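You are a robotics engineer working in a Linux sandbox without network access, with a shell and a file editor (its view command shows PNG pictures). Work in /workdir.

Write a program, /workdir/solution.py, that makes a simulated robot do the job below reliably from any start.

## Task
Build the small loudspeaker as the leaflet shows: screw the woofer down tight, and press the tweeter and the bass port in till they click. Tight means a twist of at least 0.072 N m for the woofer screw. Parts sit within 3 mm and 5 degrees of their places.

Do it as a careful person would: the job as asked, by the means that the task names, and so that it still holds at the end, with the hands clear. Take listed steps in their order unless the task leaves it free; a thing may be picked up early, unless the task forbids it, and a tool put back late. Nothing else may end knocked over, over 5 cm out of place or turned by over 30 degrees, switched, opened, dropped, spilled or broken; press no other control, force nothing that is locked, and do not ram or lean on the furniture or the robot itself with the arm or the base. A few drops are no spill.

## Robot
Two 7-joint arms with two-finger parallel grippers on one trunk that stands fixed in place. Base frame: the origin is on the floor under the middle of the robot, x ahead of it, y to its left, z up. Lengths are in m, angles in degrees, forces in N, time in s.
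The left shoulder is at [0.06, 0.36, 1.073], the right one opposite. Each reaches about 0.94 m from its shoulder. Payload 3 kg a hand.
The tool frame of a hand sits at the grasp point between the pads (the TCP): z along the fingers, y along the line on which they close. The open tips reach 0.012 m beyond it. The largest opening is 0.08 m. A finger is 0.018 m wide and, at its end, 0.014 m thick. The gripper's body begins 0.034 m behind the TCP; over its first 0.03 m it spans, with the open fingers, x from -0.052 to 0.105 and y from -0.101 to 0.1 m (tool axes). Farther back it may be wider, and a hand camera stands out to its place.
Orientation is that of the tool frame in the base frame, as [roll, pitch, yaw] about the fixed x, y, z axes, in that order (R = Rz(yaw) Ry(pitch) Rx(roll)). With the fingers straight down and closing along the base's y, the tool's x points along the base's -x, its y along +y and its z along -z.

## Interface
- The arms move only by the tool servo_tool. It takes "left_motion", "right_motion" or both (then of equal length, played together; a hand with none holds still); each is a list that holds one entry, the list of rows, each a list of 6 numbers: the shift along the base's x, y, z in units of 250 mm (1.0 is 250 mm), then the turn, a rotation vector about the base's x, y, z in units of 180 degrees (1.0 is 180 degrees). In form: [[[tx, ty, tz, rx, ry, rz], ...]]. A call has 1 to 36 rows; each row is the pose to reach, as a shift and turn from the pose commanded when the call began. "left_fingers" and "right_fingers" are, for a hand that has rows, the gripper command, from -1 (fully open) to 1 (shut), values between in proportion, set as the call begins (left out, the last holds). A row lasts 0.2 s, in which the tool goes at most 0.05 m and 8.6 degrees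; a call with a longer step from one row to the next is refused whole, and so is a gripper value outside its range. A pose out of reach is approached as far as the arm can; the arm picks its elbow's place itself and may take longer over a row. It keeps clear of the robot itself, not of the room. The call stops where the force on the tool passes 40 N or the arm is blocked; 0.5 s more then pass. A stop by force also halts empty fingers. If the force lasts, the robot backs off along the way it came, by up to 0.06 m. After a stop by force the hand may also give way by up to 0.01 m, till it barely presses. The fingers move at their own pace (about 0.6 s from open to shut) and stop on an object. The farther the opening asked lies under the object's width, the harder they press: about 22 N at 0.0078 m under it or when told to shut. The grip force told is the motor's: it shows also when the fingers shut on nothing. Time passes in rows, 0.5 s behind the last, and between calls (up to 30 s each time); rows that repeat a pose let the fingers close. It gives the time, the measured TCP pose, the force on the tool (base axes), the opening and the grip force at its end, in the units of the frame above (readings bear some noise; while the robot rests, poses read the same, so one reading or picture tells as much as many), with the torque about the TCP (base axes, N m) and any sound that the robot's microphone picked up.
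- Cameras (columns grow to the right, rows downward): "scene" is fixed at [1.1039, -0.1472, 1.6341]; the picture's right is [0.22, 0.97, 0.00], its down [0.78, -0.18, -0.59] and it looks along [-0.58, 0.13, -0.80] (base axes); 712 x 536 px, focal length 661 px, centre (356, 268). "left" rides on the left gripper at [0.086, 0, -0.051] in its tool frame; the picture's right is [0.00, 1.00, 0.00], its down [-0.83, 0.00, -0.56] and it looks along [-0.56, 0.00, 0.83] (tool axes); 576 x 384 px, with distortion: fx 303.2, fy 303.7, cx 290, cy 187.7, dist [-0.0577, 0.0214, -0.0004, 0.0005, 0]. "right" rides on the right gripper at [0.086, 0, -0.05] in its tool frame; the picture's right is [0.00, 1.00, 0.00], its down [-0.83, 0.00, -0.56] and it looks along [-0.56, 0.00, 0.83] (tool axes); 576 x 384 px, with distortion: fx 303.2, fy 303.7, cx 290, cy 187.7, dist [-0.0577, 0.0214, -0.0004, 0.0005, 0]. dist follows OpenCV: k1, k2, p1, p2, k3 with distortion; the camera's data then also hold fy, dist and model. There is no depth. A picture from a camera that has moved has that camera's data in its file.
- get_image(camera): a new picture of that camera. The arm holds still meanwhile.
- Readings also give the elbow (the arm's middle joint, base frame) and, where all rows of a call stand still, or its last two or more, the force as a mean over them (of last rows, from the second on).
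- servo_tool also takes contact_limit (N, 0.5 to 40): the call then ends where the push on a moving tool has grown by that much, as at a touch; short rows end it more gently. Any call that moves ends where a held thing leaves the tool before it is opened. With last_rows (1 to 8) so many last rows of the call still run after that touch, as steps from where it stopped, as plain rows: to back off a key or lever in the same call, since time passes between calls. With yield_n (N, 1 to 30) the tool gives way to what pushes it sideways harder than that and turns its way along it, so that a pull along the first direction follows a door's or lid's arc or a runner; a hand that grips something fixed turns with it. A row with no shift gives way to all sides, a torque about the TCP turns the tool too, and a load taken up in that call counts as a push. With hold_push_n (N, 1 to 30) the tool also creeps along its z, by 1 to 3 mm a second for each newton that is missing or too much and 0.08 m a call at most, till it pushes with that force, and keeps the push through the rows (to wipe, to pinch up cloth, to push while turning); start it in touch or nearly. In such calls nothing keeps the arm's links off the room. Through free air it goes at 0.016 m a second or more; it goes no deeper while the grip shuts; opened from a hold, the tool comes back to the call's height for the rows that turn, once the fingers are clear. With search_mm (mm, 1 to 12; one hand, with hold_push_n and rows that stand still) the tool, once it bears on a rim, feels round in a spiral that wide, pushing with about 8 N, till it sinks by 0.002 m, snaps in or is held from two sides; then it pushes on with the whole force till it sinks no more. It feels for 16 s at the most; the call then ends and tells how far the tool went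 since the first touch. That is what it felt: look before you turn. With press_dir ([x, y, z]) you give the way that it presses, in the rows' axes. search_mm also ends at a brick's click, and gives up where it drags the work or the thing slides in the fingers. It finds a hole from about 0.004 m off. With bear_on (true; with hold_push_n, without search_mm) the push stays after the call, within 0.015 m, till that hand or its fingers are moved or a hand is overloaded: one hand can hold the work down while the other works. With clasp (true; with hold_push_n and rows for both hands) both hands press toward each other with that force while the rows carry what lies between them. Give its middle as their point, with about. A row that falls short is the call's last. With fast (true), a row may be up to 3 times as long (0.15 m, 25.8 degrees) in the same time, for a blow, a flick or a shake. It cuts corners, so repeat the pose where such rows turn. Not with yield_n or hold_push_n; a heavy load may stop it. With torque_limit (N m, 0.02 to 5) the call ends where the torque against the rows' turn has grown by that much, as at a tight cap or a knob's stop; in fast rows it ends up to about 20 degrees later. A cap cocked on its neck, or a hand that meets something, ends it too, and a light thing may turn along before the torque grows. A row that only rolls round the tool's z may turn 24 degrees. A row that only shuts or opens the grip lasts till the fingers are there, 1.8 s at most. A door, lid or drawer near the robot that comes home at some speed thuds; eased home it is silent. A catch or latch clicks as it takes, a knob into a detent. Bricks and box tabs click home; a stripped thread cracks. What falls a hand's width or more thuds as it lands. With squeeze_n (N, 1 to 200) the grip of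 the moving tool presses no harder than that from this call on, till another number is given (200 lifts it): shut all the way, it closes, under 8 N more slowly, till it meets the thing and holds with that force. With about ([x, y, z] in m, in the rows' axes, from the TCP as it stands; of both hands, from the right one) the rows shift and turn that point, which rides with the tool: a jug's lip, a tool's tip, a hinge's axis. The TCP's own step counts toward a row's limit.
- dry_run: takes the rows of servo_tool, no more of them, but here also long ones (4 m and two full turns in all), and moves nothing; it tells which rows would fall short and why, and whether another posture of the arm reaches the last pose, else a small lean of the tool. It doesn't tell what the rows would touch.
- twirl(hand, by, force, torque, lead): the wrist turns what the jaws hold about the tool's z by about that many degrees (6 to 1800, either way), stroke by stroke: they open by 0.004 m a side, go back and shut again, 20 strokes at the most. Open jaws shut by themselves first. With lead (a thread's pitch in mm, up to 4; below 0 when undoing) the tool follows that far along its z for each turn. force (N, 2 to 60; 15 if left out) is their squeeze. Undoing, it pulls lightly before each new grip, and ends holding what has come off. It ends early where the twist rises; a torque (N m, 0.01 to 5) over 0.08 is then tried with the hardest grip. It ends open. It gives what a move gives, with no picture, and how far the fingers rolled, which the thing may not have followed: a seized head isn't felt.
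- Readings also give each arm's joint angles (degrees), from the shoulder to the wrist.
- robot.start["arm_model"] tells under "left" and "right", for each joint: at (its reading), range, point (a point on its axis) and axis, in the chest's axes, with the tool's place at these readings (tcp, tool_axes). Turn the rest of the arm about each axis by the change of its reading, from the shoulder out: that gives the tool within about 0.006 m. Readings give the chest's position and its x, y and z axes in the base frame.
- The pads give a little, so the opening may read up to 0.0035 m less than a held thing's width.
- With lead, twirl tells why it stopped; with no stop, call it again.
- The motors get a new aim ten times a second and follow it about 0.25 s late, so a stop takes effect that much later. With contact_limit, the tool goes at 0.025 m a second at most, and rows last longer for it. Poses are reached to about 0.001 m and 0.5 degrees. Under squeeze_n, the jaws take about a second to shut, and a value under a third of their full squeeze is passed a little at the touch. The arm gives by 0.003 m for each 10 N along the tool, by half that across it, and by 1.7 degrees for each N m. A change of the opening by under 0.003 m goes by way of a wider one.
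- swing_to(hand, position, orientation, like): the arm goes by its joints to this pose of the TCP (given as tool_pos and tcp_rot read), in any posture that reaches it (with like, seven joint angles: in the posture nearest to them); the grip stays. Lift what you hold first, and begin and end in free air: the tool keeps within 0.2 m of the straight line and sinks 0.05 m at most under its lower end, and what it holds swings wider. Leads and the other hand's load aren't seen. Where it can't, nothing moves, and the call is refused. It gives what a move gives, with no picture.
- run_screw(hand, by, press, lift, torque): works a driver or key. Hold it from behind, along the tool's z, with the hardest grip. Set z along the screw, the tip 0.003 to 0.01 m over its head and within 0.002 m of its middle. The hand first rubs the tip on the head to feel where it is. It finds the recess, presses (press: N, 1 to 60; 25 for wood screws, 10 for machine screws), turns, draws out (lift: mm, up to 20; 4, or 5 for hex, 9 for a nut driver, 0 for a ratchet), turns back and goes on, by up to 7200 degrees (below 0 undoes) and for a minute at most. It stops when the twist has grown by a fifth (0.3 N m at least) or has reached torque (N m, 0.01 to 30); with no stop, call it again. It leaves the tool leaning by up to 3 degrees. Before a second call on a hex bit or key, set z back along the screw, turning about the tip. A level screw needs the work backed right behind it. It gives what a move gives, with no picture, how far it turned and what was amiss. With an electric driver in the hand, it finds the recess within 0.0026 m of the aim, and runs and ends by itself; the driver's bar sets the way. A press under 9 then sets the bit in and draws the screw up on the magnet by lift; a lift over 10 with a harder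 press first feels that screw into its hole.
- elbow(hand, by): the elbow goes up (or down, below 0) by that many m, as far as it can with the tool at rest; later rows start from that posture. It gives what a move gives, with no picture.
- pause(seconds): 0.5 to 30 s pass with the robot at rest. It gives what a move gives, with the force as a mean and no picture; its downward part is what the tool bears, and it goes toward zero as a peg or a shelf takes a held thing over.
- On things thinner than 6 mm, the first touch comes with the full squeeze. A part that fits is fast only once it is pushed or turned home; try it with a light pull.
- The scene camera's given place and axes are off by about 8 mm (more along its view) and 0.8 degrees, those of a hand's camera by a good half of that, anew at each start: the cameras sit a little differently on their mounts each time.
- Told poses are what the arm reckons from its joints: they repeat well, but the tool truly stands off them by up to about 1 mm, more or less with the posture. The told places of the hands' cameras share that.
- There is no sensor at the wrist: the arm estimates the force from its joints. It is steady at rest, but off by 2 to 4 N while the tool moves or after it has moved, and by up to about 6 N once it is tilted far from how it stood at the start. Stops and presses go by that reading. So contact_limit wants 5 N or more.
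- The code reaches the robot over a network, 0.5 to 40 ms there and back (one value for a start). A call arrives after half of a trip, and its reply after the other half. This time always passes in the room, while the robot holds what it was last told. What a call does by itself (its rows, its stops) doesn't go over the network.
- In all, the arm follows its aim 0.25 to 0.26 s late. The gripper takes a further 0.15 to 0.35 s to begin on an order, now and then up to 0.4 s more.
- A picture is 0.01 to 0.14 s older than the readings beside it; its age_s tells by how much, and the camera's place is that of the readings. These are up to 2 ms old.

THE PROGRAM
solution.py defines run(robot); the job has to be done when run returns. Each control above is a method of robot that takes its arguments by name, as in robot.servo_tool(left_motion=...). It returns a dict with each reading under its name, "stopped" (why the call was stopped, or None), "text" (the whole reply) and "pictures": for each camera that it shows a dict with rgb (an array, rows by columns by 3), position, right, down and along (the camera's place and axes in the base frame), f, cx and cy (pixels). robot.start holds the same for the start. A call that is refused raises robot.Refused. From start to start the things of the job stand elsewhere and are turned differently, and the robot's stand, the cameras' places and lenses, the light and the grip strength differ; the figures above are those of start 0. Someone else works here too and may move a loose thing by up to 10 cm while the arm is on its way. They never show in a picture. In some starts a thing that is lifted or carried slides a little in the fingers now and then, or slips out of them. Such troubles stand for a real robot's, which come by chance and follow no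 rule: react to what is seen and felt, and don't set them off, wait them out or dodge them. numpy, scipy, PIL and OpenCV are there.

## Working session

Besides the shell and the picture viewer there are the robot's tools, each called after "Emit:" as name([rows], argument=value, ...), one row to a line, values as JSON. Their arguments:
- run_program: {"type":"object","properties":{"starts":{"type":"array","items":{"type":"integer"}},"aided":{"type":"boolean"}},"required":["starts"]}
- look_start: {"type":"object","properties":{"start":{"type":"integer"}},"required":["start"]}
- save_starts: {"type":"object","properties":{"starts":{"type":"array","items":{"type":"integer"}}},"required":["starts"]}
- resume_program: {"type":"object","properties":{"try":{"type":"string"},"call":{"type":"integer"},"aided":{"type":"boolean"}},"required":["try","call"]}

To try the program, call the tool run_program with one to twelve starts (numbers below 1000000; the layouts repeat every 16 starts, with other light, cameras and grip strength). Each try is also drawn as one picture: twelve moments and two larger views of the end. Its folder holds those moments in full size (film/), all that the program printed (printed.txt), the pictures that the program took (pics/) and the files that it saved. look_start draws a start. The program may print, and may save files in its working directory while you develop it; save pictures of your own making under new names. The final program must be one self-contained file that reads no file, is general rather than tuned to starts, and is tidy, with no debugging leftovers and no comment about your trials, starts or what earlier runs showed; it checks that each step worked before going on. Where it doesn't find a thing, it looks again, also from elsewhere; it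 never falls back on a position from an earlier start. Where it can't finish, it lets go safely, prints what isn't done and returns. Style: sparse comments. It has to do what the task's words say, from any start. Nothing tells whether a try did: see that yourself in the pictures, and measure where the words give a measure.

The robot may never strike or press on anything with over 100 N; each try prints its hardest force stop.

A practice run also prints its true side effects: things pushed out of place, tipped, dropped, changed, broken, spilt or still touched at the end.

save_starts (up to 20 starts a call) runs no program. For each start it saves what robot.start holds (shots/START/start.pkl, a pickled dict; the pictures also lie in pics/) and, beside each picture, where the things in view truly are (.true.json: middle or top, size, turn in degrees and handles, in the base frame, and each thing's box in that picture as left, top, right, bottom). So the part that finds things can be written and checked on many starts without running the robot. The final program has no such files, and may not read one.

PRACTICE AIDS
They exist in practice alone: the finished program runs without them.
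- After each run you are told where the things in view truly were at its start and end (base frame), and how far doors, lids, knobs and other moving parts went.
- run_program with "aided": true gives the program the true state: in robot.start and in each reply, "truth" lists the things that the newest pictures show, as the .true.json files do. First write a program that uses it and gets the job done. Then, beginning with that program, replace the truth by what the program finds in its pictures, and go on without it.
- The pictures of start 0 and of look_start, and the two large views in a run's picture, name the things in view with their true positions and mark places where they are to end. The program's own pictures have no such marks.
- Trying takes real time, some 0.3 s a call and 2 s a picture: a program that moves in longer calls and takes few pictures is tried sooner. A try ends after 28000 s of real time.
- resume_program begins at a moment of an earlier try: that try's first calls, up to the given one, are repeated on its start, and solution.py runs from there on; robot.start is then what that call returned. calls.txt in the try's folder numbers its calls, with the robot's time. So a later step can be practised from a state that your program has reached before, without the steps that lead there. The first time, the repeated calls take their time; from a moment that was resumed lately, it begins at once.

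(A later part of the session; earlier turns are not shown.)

Emit:
run_program(starts=[211,212,214,215,216,218,220,222,224,225], aided=true)

```text
start 211: the program ran to its end; ended at 875 s after 472 calls; force stops 13, the hardest at 40 N; side effects: none; picture: runs/079_start211/film.png
truly, at the start (base frame, m): loudspeaker cabinet middle [0.527, -0.002, 0.78], turned 3.0 degrees; woofer middle [0.538, 0.168, 0.753], turned -91.0 degrees; woofer screw middle [0.365, -0.05, 0.74], turned 75.0 degrees; woofer screw middle [0.61, 0.133, 0.74], turned -167.0 degrees; woofer screw middle [0.607, -0.142, 0.74], turned 38.0 degrees; woofer screw middle [0.628, 0.029, 0.74], turned 100.0 degrees; tweeter middle [0.411, 0.141, 0.742], turned 161.0 degrees; bass port middle [0.389, -0.006, 0.762], turned 173.0 degrees; electric cross screwdriver middle [0.717, 0.112, 0.889], turned -17.0 degrees; way bar (green end pushed in: it drives in; red: o middle [0.715, 0.108, 0.838], slid to 0.005 (shut -0.005, open 0.005); loudspeaker leaflet middle [0.576, 0.328, 0.863], turned 2.0 degrees; electric cross screwdriver shaft middle [0.717, 0.113, 0.785], turned to -0.0 degrees (shut 0.0, open 360.0); yellow screwdriver block middle [0.717, 0.113, 0.765], turned -17.0 degrees; woofer screw block middle [0.715, -0.027, 0.742], turned 0.0 degrees; power valve middle [0.899, 0.068, 0.804], turned -75.0 degrees; power valve middle [0.899, -0.012, 0.804], turned -130.0 degrees
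truly, at the end (base frame, m): loudspeaker cabinet middle [0.526, -0.002, 0.78], turned 3.0 degrees; woofer middle [0.527, -0.002, 0.819], turned -178.0 degrees; woofer screw middle [0.494, 0.027, 0.827], turned -63.0 degrees; woofer screw middle [0.556, 0.03, 0.827], turned -53.0 degrees; woofer screw middle [0.497, -0.035, 0.827], turned -49.0 degrees; woofer screw middle [0.559, -0.031, 0.827], turned -67.0 degrees; tweeter middle [0.522, 0.064, 0.827], turned -121.0 degrees; bass port middle [0.53, -0.069, 0.803], turned 101.0 degrees
truly, parts that move: way bar (green end pushed in: it drives in; red: o slides from -5 (shut) to 5 (open) mm: 5 at the start, 5 to 5 on the way, 5 at the end; electric cross screwdriver shaft turns from 0 (shut) to 360 (open) degrees: -0 at the start, -14019.2 to -0 on the way, -14019.2 at the end
Setback: Trouble('the woofer is not where it was seen') call 60 pic 22 ['fit', 'fetch', 'take', 'grasp', 'locate']
  call 279 run_down<run_down2<drive<drive ['heard: click']
  call 283 run_down2<drive<drive2<drive_s ['stopped in row 14 (left hand): the force on the tool passed its limit at 40 N (the reading']
  call 285 run_down2<drive<drive2<drive_s ['stopped in row 7 (left hand): the force on the tool passed its limit at 40 N (the readings']
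RE (-35.0, 0.827) (-49.0, 0.827)
  call 300 run_down<run_down2<drive<drive ['stopped in row 3 (left hand): the force on the tool passed its limit at 40 N (the readings']
  call 302 run_down<run_down2<drive<drive ['stopped in row 30 (left hand): the force on the tool passed its limit at 40 N (the reading']
  call 316 run_down<run_down2<drive<drive ['stopped in row 2 (left hand): the force on the tool passed its limit at 40 N (the readings']
  call 318 run_down2<drive<drive2<drive_s ['stopped in row 8 (left hand): the force on the tool passed its limit at 40 N (the readings']
  call 320 run_down2<drive<drive2<drive_s ['stopped in row 6 (left hand): the force on the tool passed its limit at 40 N (the readings']
RE (-22.0, 0.827) (-53.0, 0.827)
  call 347 run_down<run_down2<drive<drive ['stopped in row 30 (left hand): the force on the tool passed its limit at 40 N (the reading']
  call 353 run_down2<drive<drive2<drive_s ['stopped in row 5 (left hand): the force on the tool passed its limit at 40 N (the readings']
  call 355 run_down2<drive<drive2<drive_s ['stopped in row 14 (left hand): the force on the tool passed its limit at 40 N (the reading']
RE (51.0, 0.827) (-64.0, 0.827)
  call 382 run_down<run_down2<drive<drive ['stopped in row 5 (left hand): the force on the tool passed its limit at 40 N (the readings']
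  call 386 run_down2<drive<drive2<drive_s ['stopped in row 5 (left hand): the force on the tool passed its limit at 40 N (the readings']
  call 388 run_down2<drive<drive2<drive_s ['stopped in row 8 (left hand): the force on the tool passed its limit at 40 N (the readings']
RE (-26.0, 0.827) (-67.0, 0.827)
The loudspeaker is built.
calls 472 t 874.9

start 212: the program ran to its end; ended at 918 s after 486 calls; force stops 7, the hardest at 40 N; side effects: none; picture: runs/079_start212/film.png
truly, at the start (base frame, m): loudspeaker cabinet middle [0.555, -0.012, 0.78], turned 0.0 degrees; woofer middle [0.429, -0.017, 0.753], turned -84.0 degrees; woofer screw middle [0.447, 0.144, 0.74], turned 47.0 degrees; woofer screw middle [0.596, 0.128, 0.74], turned 179.0 degrees; woofer screw middle [0.545, -0.137, 0.74], turned -87.0 degrees; woofer screw middle [0.811, -0.063, 0.74], turned 147.0 degrees; tweeter middle [0.374, -0.115, 0.742], turned -115.0 degrees; bass port middle [0.396, 0.127, 0.762], turned -122.0 degrees; electric cross screwdriver middle [0.741, 0.073, 0.889], turned 23.0 degrees; loudspeaker leaflet middle [0.621, 0.322, 0.863], turned 14.0 degrees; way bar (green end pushed in: it drives in; red: o middle [0.743, 0.069, 0.838], slid to 0.005 (shut -0.005, open 0.005); electric cross screwdriver shaft middle [0.741, 0.074, 0.785], turned to -0.0 degrees (shut 0.0, open 360.0); yellow screwdriver block middle [0.741, 0.074, 0.765], turned 23.0 degrees; woofer screw block middle [0.715, -0.027, 0.742], turned 0.0 degrees; power valve middle [0.899, 0.068, 0.804], turned -75.0 degrees; cross screwdriver middle [0.74, -0.1, 0.745], turned 0.0 degrees
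truly, at the end (base frame, m): loudspeaker cabinet middle [0.557, -0.012, 0.78], turned -2.0 degrees; woofer middle [0.556, -0.012, 0.819], turned -2.0 degrees; woofer screw middle [0.527, 0.02, 0.827], turned 168.0 degrees; woofer screw middle [0.589, 0.018, 0.827], turned -43.0 degrees; woofer screw middle [0.525, -0.042, 0.827], turned -114.0 degrees; woofer screw middle [0.587, -0.044, 0.827], turned 141.0 degrees; tweeter middle [0.56, 0.055, 0.827], turned 91.0 degrees; bass port middle [0.554, -0.079, 0.803], turned -154.0 degrees
truly, parts that move: way bar (green end pushed in: it drives in; red: o slides from -5 (shut) to 5 (open) mm: 5 at the start, 5 to 5 on the way, 5 at the end; electric cross screwdriver shaft turns from 0 (shut) to 360 (open) degrees: -0 at the start, -13231.5 to -0 on the way, -13231.4 at the end
  call 50 move<follow_route<travel<aim<i ['stopped in row 7 (left hand): the held thing left the tool; the commanded pose is now the ']
Setback: Trouble('the woofer left the fingers') call 51 pic 19 ['fit', 'insert', 'aim', 'travel', 'go', 'follow_route', 'move', 'servo']
  call 271 run_down<run_down2<drive<drive ['heard: click, click']
  call 275 run_down2<drive<drive2<drive_s ['stopped in row 1 (left hand): the force on the tool passed its limit at 40 N (the readings']
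RE (-74.0, 0.827) (-112.0, 0.827)
  call 309 run_down2<drive<drive2<drive_s ['stopped in row 5 (left hand): the force on the tool passed its limit at 40 N (the readings']
RE (29.0, 0.827) (-41.0, 0.827)
  call 323 run_down<run_down2<drive<drive ['stopped in row 29 (left hand): the force on the tool passed its limit at 40 N (the reading']
  call 339 run_down2<drive<drive2<drive_s ['stopped in row 6 (left hand): the force on the tool passed its limit at 40 N (the readings']
  call 341 run_down2<drive<drive2<drive_s ['stopped in row 5 (left hand): the force on the tool passed its limit at 40 N (the readings']
RE (-153.0, 0.827) (170.0, 0.827)
  call 371 run_down2<drive<drive2<drive_s ['stopped in row 4 (left hand): the force on the tool passed its limit at 40 N (the readings']
  call 373 run_down2<drive<drive2<drive_s ['stopped in row 5 (left hand): the force on the tool passed its limit at 40 N (the readings']
RE (161.0, 0.827) (141.0, 0.827)
  call 403 move<follow_route<travel<aim<i ['heard: thud', 'stopped in row 14 (right hand): the held thing left the tool; the commanded pose is now th']
Setback: Trouble('the tweeter left the fingers') call 404 pic 82 ['fit', 'insert', 'aim', 'travel', 'go', 'follow_route', 'move', 'servo']
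The loudspeaker is built.
calls 486 t 917.6

start 214: the program ran to its end; ended at 887 s after 489 calls; force stops 12, the hardest at 40 N; side effects: none; picture: runs/079_start214/film.png
truly, at the start (base frame, m): loudspeaker cabinet middle [0.55, 0.071, 0.78], turned 6.0 degrees; woofer middle [0.406, 0.094, 0.753], turned -78.0 degrees; woofer screw middle [0.548, 0.261, 0.74], turned 129.0 degrees; woofer screw middle [0.683, -0.043, 0.74], turned 73.0 degrees; woofer screw middle [0.814, 0.095, 0.74], turned 36.0 degrees; woofer screw middle [0.597, -0.057, 0.74], turned 131.0 degrees; tweeter middle [0.419, 0.271, 0.742], turned -79.0 degrees; bass port middle [0.434, -0.014, 0.762], turned -56.0 degrees; loudspeaker leaflet middle [0.607, 0.432, 0.863], turned -1.0 degrees; electric cross screwdriver middle [0.726, 0.229, 0.889], turned 0.0 degrees; cross screwdriver middle [0.746, 0.01, 0.745], turned 1.0 degrees; woofer screw block middle [0.715, 0.073, 0.742], turned 0.0 degrees; way bar (green end pushed in: it drives in; red: o middle [0.726, 0.224, 0.838], slid to 0.005 (shut -0.005, open 0.005); electric cross screwdriver shaft middle [0.726, 0.229, 0.785], turned to -0.0 degrees (shut 0.0, open 360.0)
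truly, at the end (base frame, m): loudspeaker cabinet middle [0.551, 0.074, 0.78], turned -1.0 degrees; woofer middle [0.551, 0.073, 0.819], turned 179.0 degrees; woofer screw middle [0.583, 0.104, 0.827], turned -3.0 degrees; woofer screw middle [0.582, 0.042, 0.827], turned -64.0 degrees; woofer screw middle [0.52, 0.043, 0.827], turned -89.0 degrees; woofer screw middle [0.521, 0.105, 0.827], turned -169.0 degrees; tweeter middle [0.552, 0.141, 0.827], turned -80.0 degrees; bass port middle [0.55, 0.007, 0.803], turned -117.0 degrees
truly, parts that move: way bar (green end pushed in: it drives in; red: o slides from -5 (shut) to 5 (open) mm: 5 at the start, 5 to 5 on the way, 5 at the end; electric cross screwdriver shaft turns from 0 (shut) to 360 (open) degrees: -0 at the start, -14204.5 to -0 on the way, -14204.5 at the end
  call 70 move<follow_route<travel<aim<i ['heard: thud', 'stopped in row 7 (right hand): the held thing left the tool; the commanded pose is now the']
Setback: Trouble('the woofer left the fingers') call 71 pic 25 ['fit', 'insert', 'aim', 'travel', 'go', 'follow_route', 'move', 'servo']
  call 259 run_down<run_down2<drive<drive ['stopped in row 30 (left hand): the force on the tool passed its limit at 40 N (the reading']
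RE (-53.0, 0.827) (-82.0, 0.827)
  call 304 run_down<run_down2<drive<drive ['stopped in row 30 (left hand): the force on the tool passed its limit at 40 N (the reading']
  call 308 run_down2<drive<drive2<drive_s ['stopped in row 6 (left hand): the force on the tool passed its limit at 40 N (the readings']
  call 310 run_down2<drive<drive2<drive_s ['stopped in row 7 (left hand): the force on the tool passed its limit at 40 N (the readings']
RE (30.0, 0.827) (1.0, 0.827)
  call 340 run_down<run_down2<drive<drive ['stopped in row 2 (left hand): the force on the tool passed its limit at 40 N (the readings']
  call 342 run_down2<drive<drive2<drive_s ['stopped in row 7 (left hand): the force on the tool passed its limit at 40 N (the readings']
  call 344 run_down2<drive<drive2<drive_s ['stopped in row 9 (left hand): the force on the tool passed its limit at 40 N (the readings']
RE (-131.0, 0.827) (-166.0, 0.827)
  call 360 run_down<run_down2<drive<drive ['stopped in row 30 (left hand): the force on the tool passed its limit at 40 N (the reading']
  call 362 run_down<run_down2<drive<drive ['stopped in row 30 (left hand): the force on the tool passed its limit at 40 N (the reading']
  call 374 run_down<run_down2<drive<drive ['stopped in row 14 (left hand): the force on the tool passed its limit at 40 N (the reading']
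  call 377 run_down2<drive<drive2<drive_s ['stopped in row 6 (left hand): the force on the tool passed its limit at 40 N (the readings']
  call 379 run_down2<drive<drive2<drive_s ['stopped in row 9 (left hand): the force on the tool passed its limit at 40 N (the readings']
RE (-24.0, 0.827) (-64.0, 0.827)
  call 407 move<follow_route<travel<aim<i ['stopped in row 7 (left hand): the held thing left the tool; the commanded pose is now the ']
Setback: Trouble('the tweeter left the fingers') call 408 pic 87 ['fit', 'insert', 'aim', 'travel', 'go', 'follow_route', 'move', 'servo']
The loudspeaker is built.
calls 489 t 886.8

start 215: the program ran to its end; ended at 1017 s after 549 calls; force stops 8, the hardest at 40 N; side effects: none; picture: runs/079_start215/film.png
truly, at the start (base frame, m): loudspeaker cabinet middle [0.555, 0.038, 0.78], turned 0.0 degrees; woofer middle [0.426, 0.023, 0.753], turned -69.0 degrees; woofer screw middle [0.84, 0.074, 0.74], turned -51.0 degrees; woofer screw middle [0.485, -0.104, 0.74], turned 89.0 degrees; woofer screw middle [0.594, 0.17, 0.74], turned -57.0 degrees; woofer screw middle [0.597, -0.085, 0.74], turned -87.0 degrees; tweeter middle [0.43, 0.143, 0.742], turned 0.0 degrees; bass port middle [0.472, 0.228, 0.762], turned -21.0 degrees; electric cross screwdriver middle [0.72, 0.196, 0.889], turned 6.0 degrees; loudspeaker leaflet middle [0.632, 0.391, 0.863], turned -4.0 degrees; way bar (green end pushed in: it drives in; red: o middle [0.721, 0.191, 0.838], slid to 0.005 (shut -0.005, open 0.005); electric cross screwdriver shaft middle [0.72, 0.196, 0.785], turned to -0.0 degrees (shut 0.0, open 360.0); cross screwdriver middle [0.731, -0.058, 0.745], turned -7.0 degrees; yellow screwdriver block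 middle [0.72, 0.197, 0.765], turned 6.0 degrees; woofer screw block middle [0.715, 0.023, 0.742], turned 0.0 degrees
truly, at the end (base frame, m): loudspeaker cabinet middle [0.569, 0.046, 0.78], turned -27.0 degrees; woofer middle [0.569, 0.046, 0.819], turned -116.0 degrees; woofer screw middle [0.582, 0.005, 0.827], turned -160.0 degrees; woofer screw middle [0.555, 0.088, 0.827], turned 100.0 degrees; woofer screw middle [0.61, 0.06, 0.827], turned -51.0 degrees; woofer screw middle [0.527, 0.033, 0.827], turned -165.0 degrees; tweeter middle [0.599, 0.106, 0.827], turned 15.0 degrees; bass port middle [0.538, -0.013, 0.803], turned -98.0 degrees
truly, parts that move: way bar (green end pushed in: it drives in; red: o slides from -5 (shut) to 5 (open) mm: 5 at the start, 5 to 5 on the way, 5 at the end; electric cross screwdriver shaft turns from 0 (shut) to 360 (open) degrees: -0 at the start, -13320.9 to -0 on the way, -13320.5 at the end
  call 44 retreat<travel<reach<close_vie ['right hand out of reach, approached as far as the arm can: row 21 (row 21: the arm is stre']
Setback: Trouble('the screw is not in its place') call 186 pic 41 ['fit']
  call 338 run_down2<drive<drive2<drive_s ['stopped in row 11 (left hand): the force on the tool passed its limit at 40 N (the reading']
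RE (-65.0, 0.827) (-139.0, 0.827)
  call 371 run_down2<drive<drive2<drive_s ['stopped in row 8 (left hand): the force on the tool passed its limit at 40 N (the readings']
  call 373 run_down2<drive<drive2<drive_s ['stopped in row 5 (left hand): the force on the tool passed its limit at 40 N (the readings']
RE (75.0, 0.827) (-29.0, 0.827)
  call 404 run_down<run_down2<drive<drive ['stopped in row 30 (left hand): the force on the tool passed its limit at 40 N (the reading']
  call 406 run_down2<drive<drive2<drive_s ['stopped in row 6 (left hand): the force on the tool passed its limit at 40 N (the readings']
  call 408 run_down2<drive<drive2<drive_s ['stopped in row 4 (left hand): the force on the tool passed its limit at 40 N (the readings']
RE (129.0, 0.827) (123.0, 0.827)
  call 424 run_down<run_down2<drive<drive ['stopped in row 30 (left hand): the force on the tool passed its limit at 40 N (the reading']
  call 441 run_down2<drive<drive2<drive_s ['stopped in row 5 (left hand): the force on the tool passed its limit at 40 N (the readings']
  call 442 bear_on<run_down2<drive<drive2 ['heard: click']
  call 443 run_down2<drive<drive2<drive_s ['heard: click']
RE (-27.0, 0.827) (-160.0, 0.827)
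Setback: Trouble('the cabinet is not where it was seen') call 475 pic 94 ['fit', 'insert', 'aim', 'locate']
The loudspeaker is built.
calls 549 t 1017.0

start 216: the program ran to its end; ended at 740 s after 401 calls; force stops 7, the hardest at 40 N; side effects: none; picture: runs/079_start216/film.png
truly, at the start (base frame, m): loudspeaker cabinet middle [0.559, -0.022, 0.78], turned -3.0 degrees; woofer middle [0.426, 0.009, 0.753], turned -14.0 degrees; woofer screw middle [0.651, -0.151, 0.74], turned 115.0 degrees; woofer screw middle [0.514, 0.113, 0.74], turned -147.0 degrees; woofer screw middle [0.642, 0.065, 0.74], turned 39.0 degrees; woofer screw middle [0.76, 0.016, 0.74], turned -2.0 degrees; tweeter middle [0.467, 0.127, 0.742], turned 103.0 degrees; bass port middle [0.454, -0.113, 0.762], turned 7.0 degrees; electric cross screwdriver middle [0.723, 0.137, 0.889], turned 8.0 degrees; loudspeaker leaflet middle [0.64, 0.356, 0.863], turned 14.0 degrees; way bar (green end pushed in: it drives in; red: o middle [0.723, 0.133, 0.838], slid to 0.005 (shut -0.005, open 0.005); electric cross screwdriver shaft middle [0.723, 0.138, 0.785], turned to -0.0 degrees (shut 0.0, open 360.0); yellow screwdriver block middle [0.722, 0.138, 0.765], turned 8.0 degrees; cross screwdriver middle [0.74, -0.099, 0.745], turned -1.0 degrees; woofer screw block middle [0.715, -0.027, 0.742], turned 0.0 degrees; driver valve middle [0.899, -0.092, 0.786], turned -115.0 degrees
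truly, at the end (base frame, m): loudspeaker cabinet middle [0.529, -0.025, 0.78], turned 9.0 degrees; woofer middle [0.529, -0.024, 0.819], turned 9.0 degrees; woofer screw middle [0.565, -0.05, 0.827], turned 46.0 degrees; woofer screw middle [0.494, 0.001, 0.827], turned 78.0 degrees; woofer screw middle [0.503, -0.06, 0.827], turned 127.0 degrees; woofer screw middle [0.555, 0.011, 0.827], turned 17.0 degrees; tweeter middle [0.519, 0.042, 0.827], turned 98.0 degrees; bass port middle [0.54, -0.091, 0.803], turned -44.0 degrees
truly, parts that move: way bar (green end pushed in: it drives in; red: o slides from -5 (shut) to 5 (open) mm: 5 at the start, 5 to 5 on the way, 5 at the end; electric cross screwdriver shaft turns from 0 (shut) to 360 (open) degrees: -0 at the start, -12481.1 to -0 on the way, -12481.1 at the end
  call 220 run_down2<drive<drive2<drive_s ['heard: click']
RE (-171.0, 0.827) (127.0, 0.827)
  call 252 run_down2<drive<drive2<drive_s ['stopped in row 4 (left hand): the force on the tool passed its limit at 40 N (the readings']
  call 254 run_down2<drive<drive2<drive_s ['stopped in row 4 (left hand): the force on the tool passed its limit at 40 N (the readings']
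RE (61.0, 0.827) (17.0, 0.827)
  call 269 run_down<run_down2<drive<drive ['stopped in row 1 (left hand): the force on the tool passed its limit at 40 N (the readings']
  call 272 run_down<run_down2<drive<drive ['stopped in row 4 (left hand): the force on the tool passed its limit at 40 N (the readings']
  call 287 run_down2<drive<drive2<drive_s ['stopped in row 6 (left hand): the force on the tool passed its limit at 40 N (the readings']
  call 289 run_down2<drive<drive2<drive_s ['stopped in row 12 (left hand): the force on the tool passed its limit at 40 N (the reading']
RE (101.0, 0.827) (78.0, 0.827)
  call 304 run_down<run_down2<drive<drive ['heard: click']
  call 322 run_down2<drive<drive2<drive_s ['stopped in row 1 (left hand): the force on the tool passed its limit at 40 N (the readings']
RE (103.0, 0.827) (46.0, 0.827)
The loudspeaker is built.
calls 401 t 740.4

start 218: the program ran to its end; ended at 1005 s after 543 calls; force stops 9, the hardest at 40 N; side effects: none; picture: runs/079_start218/film.png
truly, at the start (base frame, m): loudspeaker cabinet middle [0.545, 0.071, 0.78], turned 5.0 degrees; woofer middle [0.412, 0.164, 0.753], turned 135.0 degrees; woofer screw middle [0.445, 0.031, 0.74], turned 0.0 degrees; woofer screw middle [0.629, 0.052, 0.74], turned 24.0 degrees; woofer screw middle [0.63, 0.207, 0.74], turned 63.0 degrees; woofer screw middle [0.711, 0.105, 0.74], turned -45.0 degrees; tweeter middle [0.533, 0.26, 0.742], turned -153.0 degrees; bass port middle [0.398, 0.032, 0.762], turned 40.0 degrees; loudspeaker leaflet middle [0.668, 0.433, 0.863], turned 3.0 degrees; electric cross screwdriver middle [0.709, 0.197, 0.889], turned 8.0 degrees; way bar (green end pushed in: it drives in; red: o middle [0.71, 0.193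, 0.838], slid to 0.005 (shut -0.005, open 0.005); electric cross screwdriver shaft middle [0.709, 0.198, 0.785], turned to -0.0 degrees (shut 0.0, open 360.0); yellow screwdriver block middle [0.709, 0.198, 0.765], turned 8.0 degrees
truly, at the end (base frame, m): loudspeaker cabinet middle [0.531, 0.056, 0.78], turned 5.0 degrees; woofer middle [0.531, 0.055, 0.819], turned -174.0 degrees; woofer screw middle [0.503, 0.022, 0.827], turned -73.0 degrees; woofer screw middle [0.565, 0.027, 0.827], turned -177.0 degrees; woofer screw middle [0.498, 0.084, 0.827], turned -127.0 degrees; woofer screw middle [0.559, 0.089, 0.827], turned -98.0 degrees; tweeter middle [0.525, 0.122, 0.827], turned -148.0 degrees; bass port middle [0.537, -0.011, 0.803], turned 20.0 degrees
truly, parts that move: way bar (green end pushed in: it drives in; red: o slides from -5 (shut) to 5 (open) mm: 5 at the start, 5 to 5 on the way, 5 at the end; electric cross screwdriver shaft turns from 0 (shut) to 360 (open) degrees: -0 at the start, -13862.4 to -0 on the way, -13862.4 at the end
  call 253 run_down2<drive<drive2<drive_s ['stopped in row 14 (left hand): the force on the tool passed its limit at 40 N (the reading']
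  call 255 run_down2<drive<drive2<drive_s ['stopped in row 14 (left hand): the force on the tool passed its limit at 40 N (the reading']
RE (-44.0, 0.827) (-73.0, 0.827)
  call 292 run_down2<drive<drive2<drive_s ['stopped in row 4 (left hand): the force on the tool passed its limit at 40 N (the readings']
  call 294 run_down2<drive<drive2<drive_s ['stopped in row 10 (left hand): the force on the tool passed its limit at 40 N (the reading']
RE (-72.0, 0.827) (-99.0, 0.827)
  call 324 run_down2<drive<drive2<drive_s ['stopped in row 6 (left hand): the force on the tool passed its limit at 40 N (the readings']
  call 326 run_down2<drive<drive2<drive_s ['stopped in row 5 (left hand): the force on the tool passed its limit at 40 N (the readings']
RE (-96.0, 0.827) (-127.0, 0.827)
  call 340 run_down<run_down2<drive<drive ['stopped in row 30 (left hand): the force on the tool passed its limit at 40 N (the reading']
  call 357 run_down2<drive<drive2<drive_s ['stopped in row 6 (left hand): the force on the tool passed its limit at 40 N (the readings']
  call 359 run_down2<drive<drive2<drive_s ['stopped in row 5 (left hand): the force on the tool passed its limit at 40 N (the readings']
RE (-162.0, 0.827) (-177.0, 0.827)
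  call 414 move<follow_route<travel<aim<i ['stopped in row 6 (left hand): the held thing left the tool; the commanded pose is now the ']
Setback: Trouble('the port left the fingers') call 415 pic 81 ['fit', 'insert', 'aim', 'travel', 'go', 'follow_route', 'move', 'servo']
  call 470 move<follow_route<travel<aim<i ['stopped in row 7 (left hand): the held thing left the tool; the commanded pose is now the ']
Setback: Trouble('the port left the fingers') call 471 pic 97 ['fit', 'insert', 'aim', 'travel', 'go', 'follow_route', 'move', 'servo']
The loudspeaker is built.
calls 543 t 1004.9

start 220: the program ran to its end; ended at 838 s after 449 calls; force stops 13, the hardest at 40 N; side effects: none; picture: runs/079_start220/film.png
truly, at the start (base frame, m): loudspeaker cabinet middle [0.555, -0.012, 0.78], turned 0.0 degrees; woofer middle [0.426, -0.016, 0.753], turned 24.0 degrees; woofer screw middle [0.478, -0.149, 0.74], turned -128.0 degrees; woofer screw middle [0.642, 0.115, 0.74], turned -150.0 degrees; woofer screw middle [0.8, -0.043, 0.74], turned 134.0 degrees; woofer screw middle [0.559, 0.108, 0.74], turned 54.0 degrees; tweeter middle [0.387, 0.088, 0.742], turned 83.0 degrees; bass port middle [0.493, 0.127, 0.762], turned 168.0 degrees; electric cross screwdriver middle [0.725, 0.089, 0.889], turned -13.0 degrees; way bar (green end pushed in: it drives in; red: o middle [0.724, 0.085, 0.838], slid to 0.005 (shut -0.005, open 0.005); loudspeaker leaflet middle [0.591, 0.319, 0.863], turned -7.0 degrees; electric cross screwdriver shaft middle [0.726, 0.09, 0.785], turned to -0.0 degrees (shut 0.0, open 360.0); yellow screwdriver block middle [0.726, 0.09, 0.765], turned -13.0 degrees; woofer screw block middle [0.715, -0.027, 0.742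], turned 0.0 degrees
truly, at the end (base frame, m): loudspeaker cabinet middle [0.552, -0.015, 0.78], turned 0.0 degrees; woofer middle [0.553, -0.015, 0.819], turned 90.0 degrees; woofer screw middle [0.521, 0.016, 0.827], turned 37.0 degrees; woofer screw middle [0.583, 0.016, 0.827], turned -19.0 degrees; woofer screw middle [0.584, -0.046, 0.827], turned 131.0 degrees; woofer screw middle [0.522, -0.046, 0.827], turned 56.0 degrees; tweeter middle [0.552, 0.052, 0.827], turned 54.0 degrees; bass port middle [0.553, -0.082, 0.803], turned 16.0 degrees
truly, parts that move: way bar (green end pushed in: it drives in; red: o slides from -5 (shut) to 5 (open) mm: 5 at the start, 5 to 5 on the way, 5 at the end; electric cross screwdriver shaft turns from 0 (shut) to 360 (open) degrees: -0 at the start, -13262.1 to -0 on the way, -13261.9 at the end
  call 256 run_down2<drive<drive2<drive_s ['stopped in row 7 (left hand): the force on the tool passed its limit at 40 N (the readings']
  call 259 rise<drive<drive2<drive_screws ['stopped in row 1 (left hand): the force on the tool passed its limit at 40 N (the readings']
RE (116.0, 0.827) (56.0, 0.827)
  call 293 run_down2<drive<drive2<drive_s ['stopped in row 13 (left hand): the force on the tool passed its limit at 40 N (the reading']
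  call 295 run_down2<drive<drive2<drive_s ['stopped in row 12 (left hand): the force on the tool passed its limit at 40 N (the reading']
RE (75.0, 0.827) (-19.0, 0.827)
  call 326 run_down<run_down2<drive<drive ['stopped in row 21 (left hand): the force on the tool passed its limit at 40 N (the reading']
  call 329 run_down<run_down2<drive<drive ['stopped in row 2 (left hand): the force on the tool passed its limit at 40 N (the readings']
  call 331 run_down2<drive<drive2<drive_s ['stopped in row 5 (left hand): the force on the tool passed its limit at 40 N (the readings']
  call 333 run_down2<drive<drive2<drive_s ['stopped in row 6 (left hand): the force on the tool passed its limit at 40 N (the readings']
RE (100.0, 0.827) (37.0, 0.827)
  call 348 run_down<run_down2<drive<drive ['stopped in row 9 (left hand): the force on the tool passed its limit at 40 N (the readings']
  call 351 run_down<run_down2<drive<drive ['stopped in row 4 (left hand): the force on the tool passed its limit at 40 N (the readings']
  call 363 run_down<run_down2<drive<drive ['stopped in row 19 (left hand): the force on the tool passed its limit at 40 N (the reading']
  call 366 run_down2<drive<drive2<drive_s ['stopped in row 7 (left hand): the force on the tool passed its limit at 40 N (the readings']
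  call 368 run_down2<drive<drive2<drive_s ['stopped in row 7 (left hand): the force on the tool passed its limit at 40 N (the readings']
RE (172.0, 0.827) (131.0, 0.827)
The loudspeaker is built.
calls 449 t 838.4

start 222: the program ran to its end; ended at 938 s after 491 calls; force stops 9, the hardest at 40 N; side effects: none; picture: runs/079_start222/film.png
truly, at the start (base frame, m): loudspeaker cabinet middle [0.556, -0.029, 0.78], turned 4.0 degrees; woofer middle [0.43, -0.102, 0.753], turned -7.0 degrees; woofer screw middle [0.823, 0.057, 0.74], turned 76.0 degrees; woofer screw middle [0.478, 0.179, 0.74], turned 78.0 degrees; woofer screw middle [0.458, 0.038, 0.74], turned 48.0 degrees; woofer screw middle [0.653, -0.137, 0.74], turned 107.0 degrees; tweeter middle [0.425, 0.127, 0.742], turned 35.0 degrees; bass port middle [0.582, 0.125, 0.762], turned -133.0 degrees; loudspeaker leaflet middle [0.592, 0.331, 0.863], turned 6.0 degrees; electric cross screwdriver middle [0.72, 0.115, 0.889], turned -4.0 degrees; way bar (green end pushed in: it drives in; red: o middle [0.72, 0.111, 0.838], slid to 0.005 (shut -0.005, open 0.005); electric cross screwdriver shaft middle [0.72, 0.116, 0.785], turned to -0.0 degrees (shut 0.0, open 360.0); yellow screwdriver block middle [0.72, 0.116, 0.765], turned -4.0 degrees; cross screwdriver middle [0.753, -0.081, 0.745], turned 2.0 degrees; woofer screw block middle [0.715, -0.027, 0.742], turned 0.0 degrees; driver valve middle [0.899, -0.092, 0.786], turned -115.0 degrees
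truly, at the end (base frame, m): loudspeaker cabinet middle [0.561, -0.028, 0.78], turned -10.0 degrees; woofer middle [0.56, -0.028, 0.819], turned -9.0 degrees; woofer screw middle [0.597, -0.003, 0.827], turned -103.0 degrees; woofer screw middle [0.536, 0.008, 0.827], turned 56.0 degrees; woofer screw middle [0.525, -0.053, 0.827], turned -102.0 degrees; woofer screw middle [0.586, -0.064, 0.827], turned -78.0 degrees; tweeter middle [0.572, 0.038, 0.827], turned 85.0 degrees; bass port middle [0.549, -0.094, 0.803], turned -128.0 degrees
truly, parts that move: way bar (green end pushed in: it drives in; red: o slides from -5 (shut) to 5 (open) mm: 5 at the start, 5 to 5 on the way, 5 at the end; electric cross screwdriver shaft turns from 0 (shut) to 360 (open) degrees: -0 at the start, -13475.2 to -0 on the way, -13475.2 at the end
  call 306 run_down2<drive<drive2<drive_s ['stopped in row 14 (left hand): the force on the tool passed its limit at 40 N (the reading']
  call 308 run_down2<drive<drive2<drive_s ['stopped in row 5 (left hand): the force on the tool passed its limit at 40 N (the readings']
RE (-61.0, 0.827) (-90.0, 0.827)
  call 326 run_down<run_down2<drive<drive ['stopped in row 11 (left hand): the force on the tool passed its limit at 40 N (the reading']
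  call 341 run_down2<drive<drive2<drive_s ['stopped in row 8 (left hand): the force on the tool passed its limit at 40 N (the readings']
  call 343 run_down2<drive<drive2<drive_s ['stopped in row 5 (left hand): the force on the tool passed its limit at 40 N (the readings']
RE (-29.0, 0.827) (-94.0, 0.827)
  call 359 run_down<run_down2<drive<drive ['heard: click']
  call 376 run_down2<drive<drive2<drive_s ['stopped in row 5 (left hand): the force on the tool passed its limit at 40 N (the readings']
  call 378 run_down2<drive<drive2<drive_s ['stopped in row 8 (left hand): the force on the tool passed its limit at 40 N (the readings']
RE (156.0, 0.827) (61.0, 0.827)
  call 408 run_down2<drive<drive2<drive_s ['stopped in row 5 (left hand): the force on the tool passed its limit at 40 N (the readings']
  call 410 run_down2<drive<drive2<drive_s ['stopped in row 5 (left hand): the force on the tool passed its limit at 40 N (the readings']
RE (51.0, 0.827) (-78.0, 0.827)
The loudspeaker is built.
calls 491 t 937.8

start 224: the program ran to its end; ended at 788 s after 427 calls; force stops 11, the hardest at 40 N; side effects: none; picture: runs/079_start224/film.png
truly, at the start (base frame, m): loudspeaker cabinet middle [0.555, -0.012, 0.78], turned 0.0 degrees; woofer middle [0.404, -0.02, 0.753], turned 114.0 degrees; woofer screw middle [0.566, -0.139, 0.74], turned 154.0 degrees; woofer screw middle [0.489, 0.136, 0.74], turned -74.0 degrees; woofer screw middle [0.629, 0.003, 0.74], turned 1.0 degrees; tweeter middle [0.394, 0.14, 0.742], turned 108.0 degrees; bass port middle [0.421, 0.076, 0.762], turned 168.0 degrees; electric cross screwdriver middle [0.764, 0.071, 0.889], turned 26.0 degrees; loudspeaker leaflet middle [0.674, 0.306, 0.863], turned 15.0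 degrees; way bar (green end pushed in: it drives in; red: o middle [0.767, 0.066, 0.838], slid to 0.005 (shut -0.005, open 0.005); electric cross screwdriver shaft middle [0.764, 0.071, 0.785], turned to -0.0 degrees (shut 0.0, open 360.0); yellow screwdriver block middle [0.764, 0.071, 0.765], turned 26.0 degrees; cross screwdriver middle [0.756, -0.103, 0.745], turned 2.0 degrees; woofer screw block middle [0.715, -0.027, 0.742], turned 0.0 degrees; power valve middle [0.899, 0.068, 0.804], turned -75.0 degrees; driver valve middle [0.899, -0.092, 0.786], turned -115.0 degrees
truly, at the end (base frame, m): loudspeaker cabinet middle [0.552, -0.015, 0.78], turned -8.0 degrees; woofer middle [0.552, -0.015, 0.819], turned 172.0 degrees; woofer screw middle [0.578, -0.05, 0.827], turned -15.0 degrees; woofer screw middle [0.526, 0.02, 0.827], turned -57.0 degrees; woofer screw middle [0.587, 0.011, 0.827], turned -94.0 degrees; woofer screw middle [0.517, -0.041, 0.827], turned -74.0 degrees; tweeter middle [0.562, 0.051, 0.827], turned -172.0 degrees; bass port middle [0.542, -0.081, 0.803], turned 100.0 degrees
truly, parts that move: way bar (green end pushed in: it drives in; red: o slides from -5 (shut) to 5 (open) mm: 5 at the start, 5 to 5 on the way, 5 at the end; electric cross screwdriver shaft turns from 0 (shut) to 360 (open) degrees: -0 at the start, -12453.1 to -0 on the way, -12453.1 at the end
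  call 225 run_down<run_down2<drive<drive ['stopped in row 26 (left hand): the force on the tool passed its limit at 40 N (the reading']
  call 240 run_down2<drive<drive2<drive_s ['stopped in row 6 (left hand): the force on the tool passed its limit at 40 N (the readings']
  call 242 run_down2<drive<drive2<drive_s ['stopped in row 4 (left hand): the force on the tool passed its limit at 40 N (the readings']
RE (-48.0, 0.827) (-68.0, 0.827)
  call 272 run_down<run_down2<drive<drive ['stopped in row 3 (left hand): the force on the tool passed its limit at 40 N (the readings']
  call 274 run_down2<drive<drive2<drive_s ['stopped in row 6 (left hand): the force on the tool passed its limit at 40 N (the readings']
  call 276 run_down2<drive<drive2<drive_s ['stopped in row 4 (left hand): the force on the tool passed its limit at 40 N (the readings']
RE (-44.0, 0.827) (-88.0, 0.827)
  call 305 run_down<run_down2<drive<drive ['stopped in row 11 (left hand): the force on the tool passed its limit at 40 N (the reading']
  call 307 run_down2<drive<drive2<drive_s ['stopped in row 8 (left hand): the force on the tool passed its limit at 40 N (the readings']
  call 308 bear_on<run_down2<drive<drive2 ['heard: click']
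  call 309 run_down2<drive<drive2<drive_s ['heard: click']
RE (8.0, 0.827) (-57.0, 0.827)
  call 326 run_down<run_down2<drive<drive ['stopped in row 7 (left hand): the force on the tool passed its limit at 40 N (the readings']
  call 343 run_down2<drive<drive2<drive_s ['stopped in row 7 (left hand): the force on the tool passed its limit at 40 N (the readings']
  call 345 run_down2<drive<drive2<drive_s ['stopped in row 5 (left hand): the force on the tool passed its limit at 40 N (the readings']
RE (70.0, 0.827) (-15.0, 0.827)
The loudspeaker is built.
calls 427 t 788.1

start 225: the program ran to its end; ended at 831 s after 455 calls; force stops 9, the hardest at 40 N; side effects: none; picture: runs/079_start225/film.png
truly, at the start (base frame, m): loudspeaker cabinet middle [0.555, -0.012, 0.78], turned 0.0 degrees; woofer middle [0.42, 0.03, 0.753], turned -175.0 degrees; woofer screw middle [0.341, -0.01, 0.74], turned -177.0 degrees; woofer screw middle [0.631, 0.127, 0.74], turned -6.0 degrees; woofer screw middle [0.843, -0.062, 0.74], turned 62.0 degrees; woofer screw middle [0.719, -0.137, 0.74], turned -67.0 degrees; tweeter middle [0.52, 0.165, 0.742], turned -166.0 degrees; bass port middle [0.384, -0.053, 0.762], turned -177.0 degrees; electric cross screwdriver middle [0.722, 0.127, 0.889], turned -9.0 degrees; loudspeaker leaflet middle [0.633, 0.342, 0.863], turned 4.0 degrees; way bar (green end pushed in: it drives in; red: o middle [0.721, 0.123, 0.838], slid to 0.005 (shut -0.005, open 0.005); electric cross screwdriver shaft middle [0.722, 0.128, 0.785], turned to -0.0 degrees (shut 0.0, open 360.0); yellow screwdriver block middle [0.722, 0.128, 0.765], turned -9.0 degrees; cross screwdriver middle [0.74, -0.1, 0.745], turned 0.0 degrees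; power valve middle [0.899, 0.068, 0.804], turned -75.0 degrees; woofer screw block middle [0.715, -0.027, 0.742], turned 0.0 degrees
truly, at the end (base frame, m): loudspeaker cabinet middle [0.543, -0.027, 0.78], turned -14.0 degrees; woofer middle [0.544, -0.027, 0.819], turned 166.0 degrees; woofer screw middle [0.521, 0.01, 0.827], turned 81.0 degrees; woofer screw middle [0.506, -0.05, 0.827], turned 45.0 degrees; woofer screw middle [0.581, -0.005, 0.827], turned 64.0 degrees; woofer screw middle [0.566, -0.065, 0.827], turned -172.0 degrees; tweeter middle [0.56, 0.038, 0.827], turned 171.0 degrees; bass port middle [0.527, -0.092, 0.803], turned 94.0 degrees
truly, parts that move: way bar (green end pushed in: it drives in; red: o slides from -5 (shut) to 5 (open) mm: 5 at the start, 5 to 5 on the way, 5 at the end; electric cross screwdriver shaft turns from 0 (shut) to 360 (open) degrees: -0 at the start, -13248.5 to -0 on the way, -13248.5 at the end
  call 264 run_down2<drive<drive2<drive_s ['stopped in row 8 (left hand): the force on the tool passed its limit at 40 N (the readings']
RE (94.0, 0.827) (47.0, 0.827)
  call 282 run_down<run_down2<drive<drive ['stopped in row 3 (left hand): the force on the tool passed its limit at 40 N (the readings']
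  call 296 run_down<run_down2<drive<drive ['stopped in row 16 (left hand): the force on the tool passed its limit at 40 N (the reading']
  call 302 run_down2<drive<drive2<drive_s ['stopped in row 5 (left hand): the force on the tool passed its limit at 40 N (the readings']
  call 304 run_down2<drive<drive2<drive_s ['stopped in row 4 (left hand): the force on the tool passed its limit at 40 N (the readings']
RE (159.0, 0.827) (66.0, 0.827)
  call 335 run_down2<drive<drive2<drive_s ['stopped in row 5 (left hand): the force on the tool passed its limit at 40 N (the readings']
  call 337 run_down2<drive<drive2<drive_s ['stopped in row 5 (left hand): the force on the tool passed its limit at 40 N (the readings']
RE (112.0, 0.827) (84.0, 0.827)
  call 369 run_down2<drive<drive2<drive_s ['stopped in row 7 (left hand): the force on the tool passed its limit at 40 N (the readings']
  call 371 run_down2<drive<drive2<drive_s ['stopped in row 5 (left hand): the force on the tool passed its limit at 40 N (the readings']
RE (-140.0, 0.827) (-171.0, 0.827)
The loudspeaker is built.
calls 455 t 831.3
```

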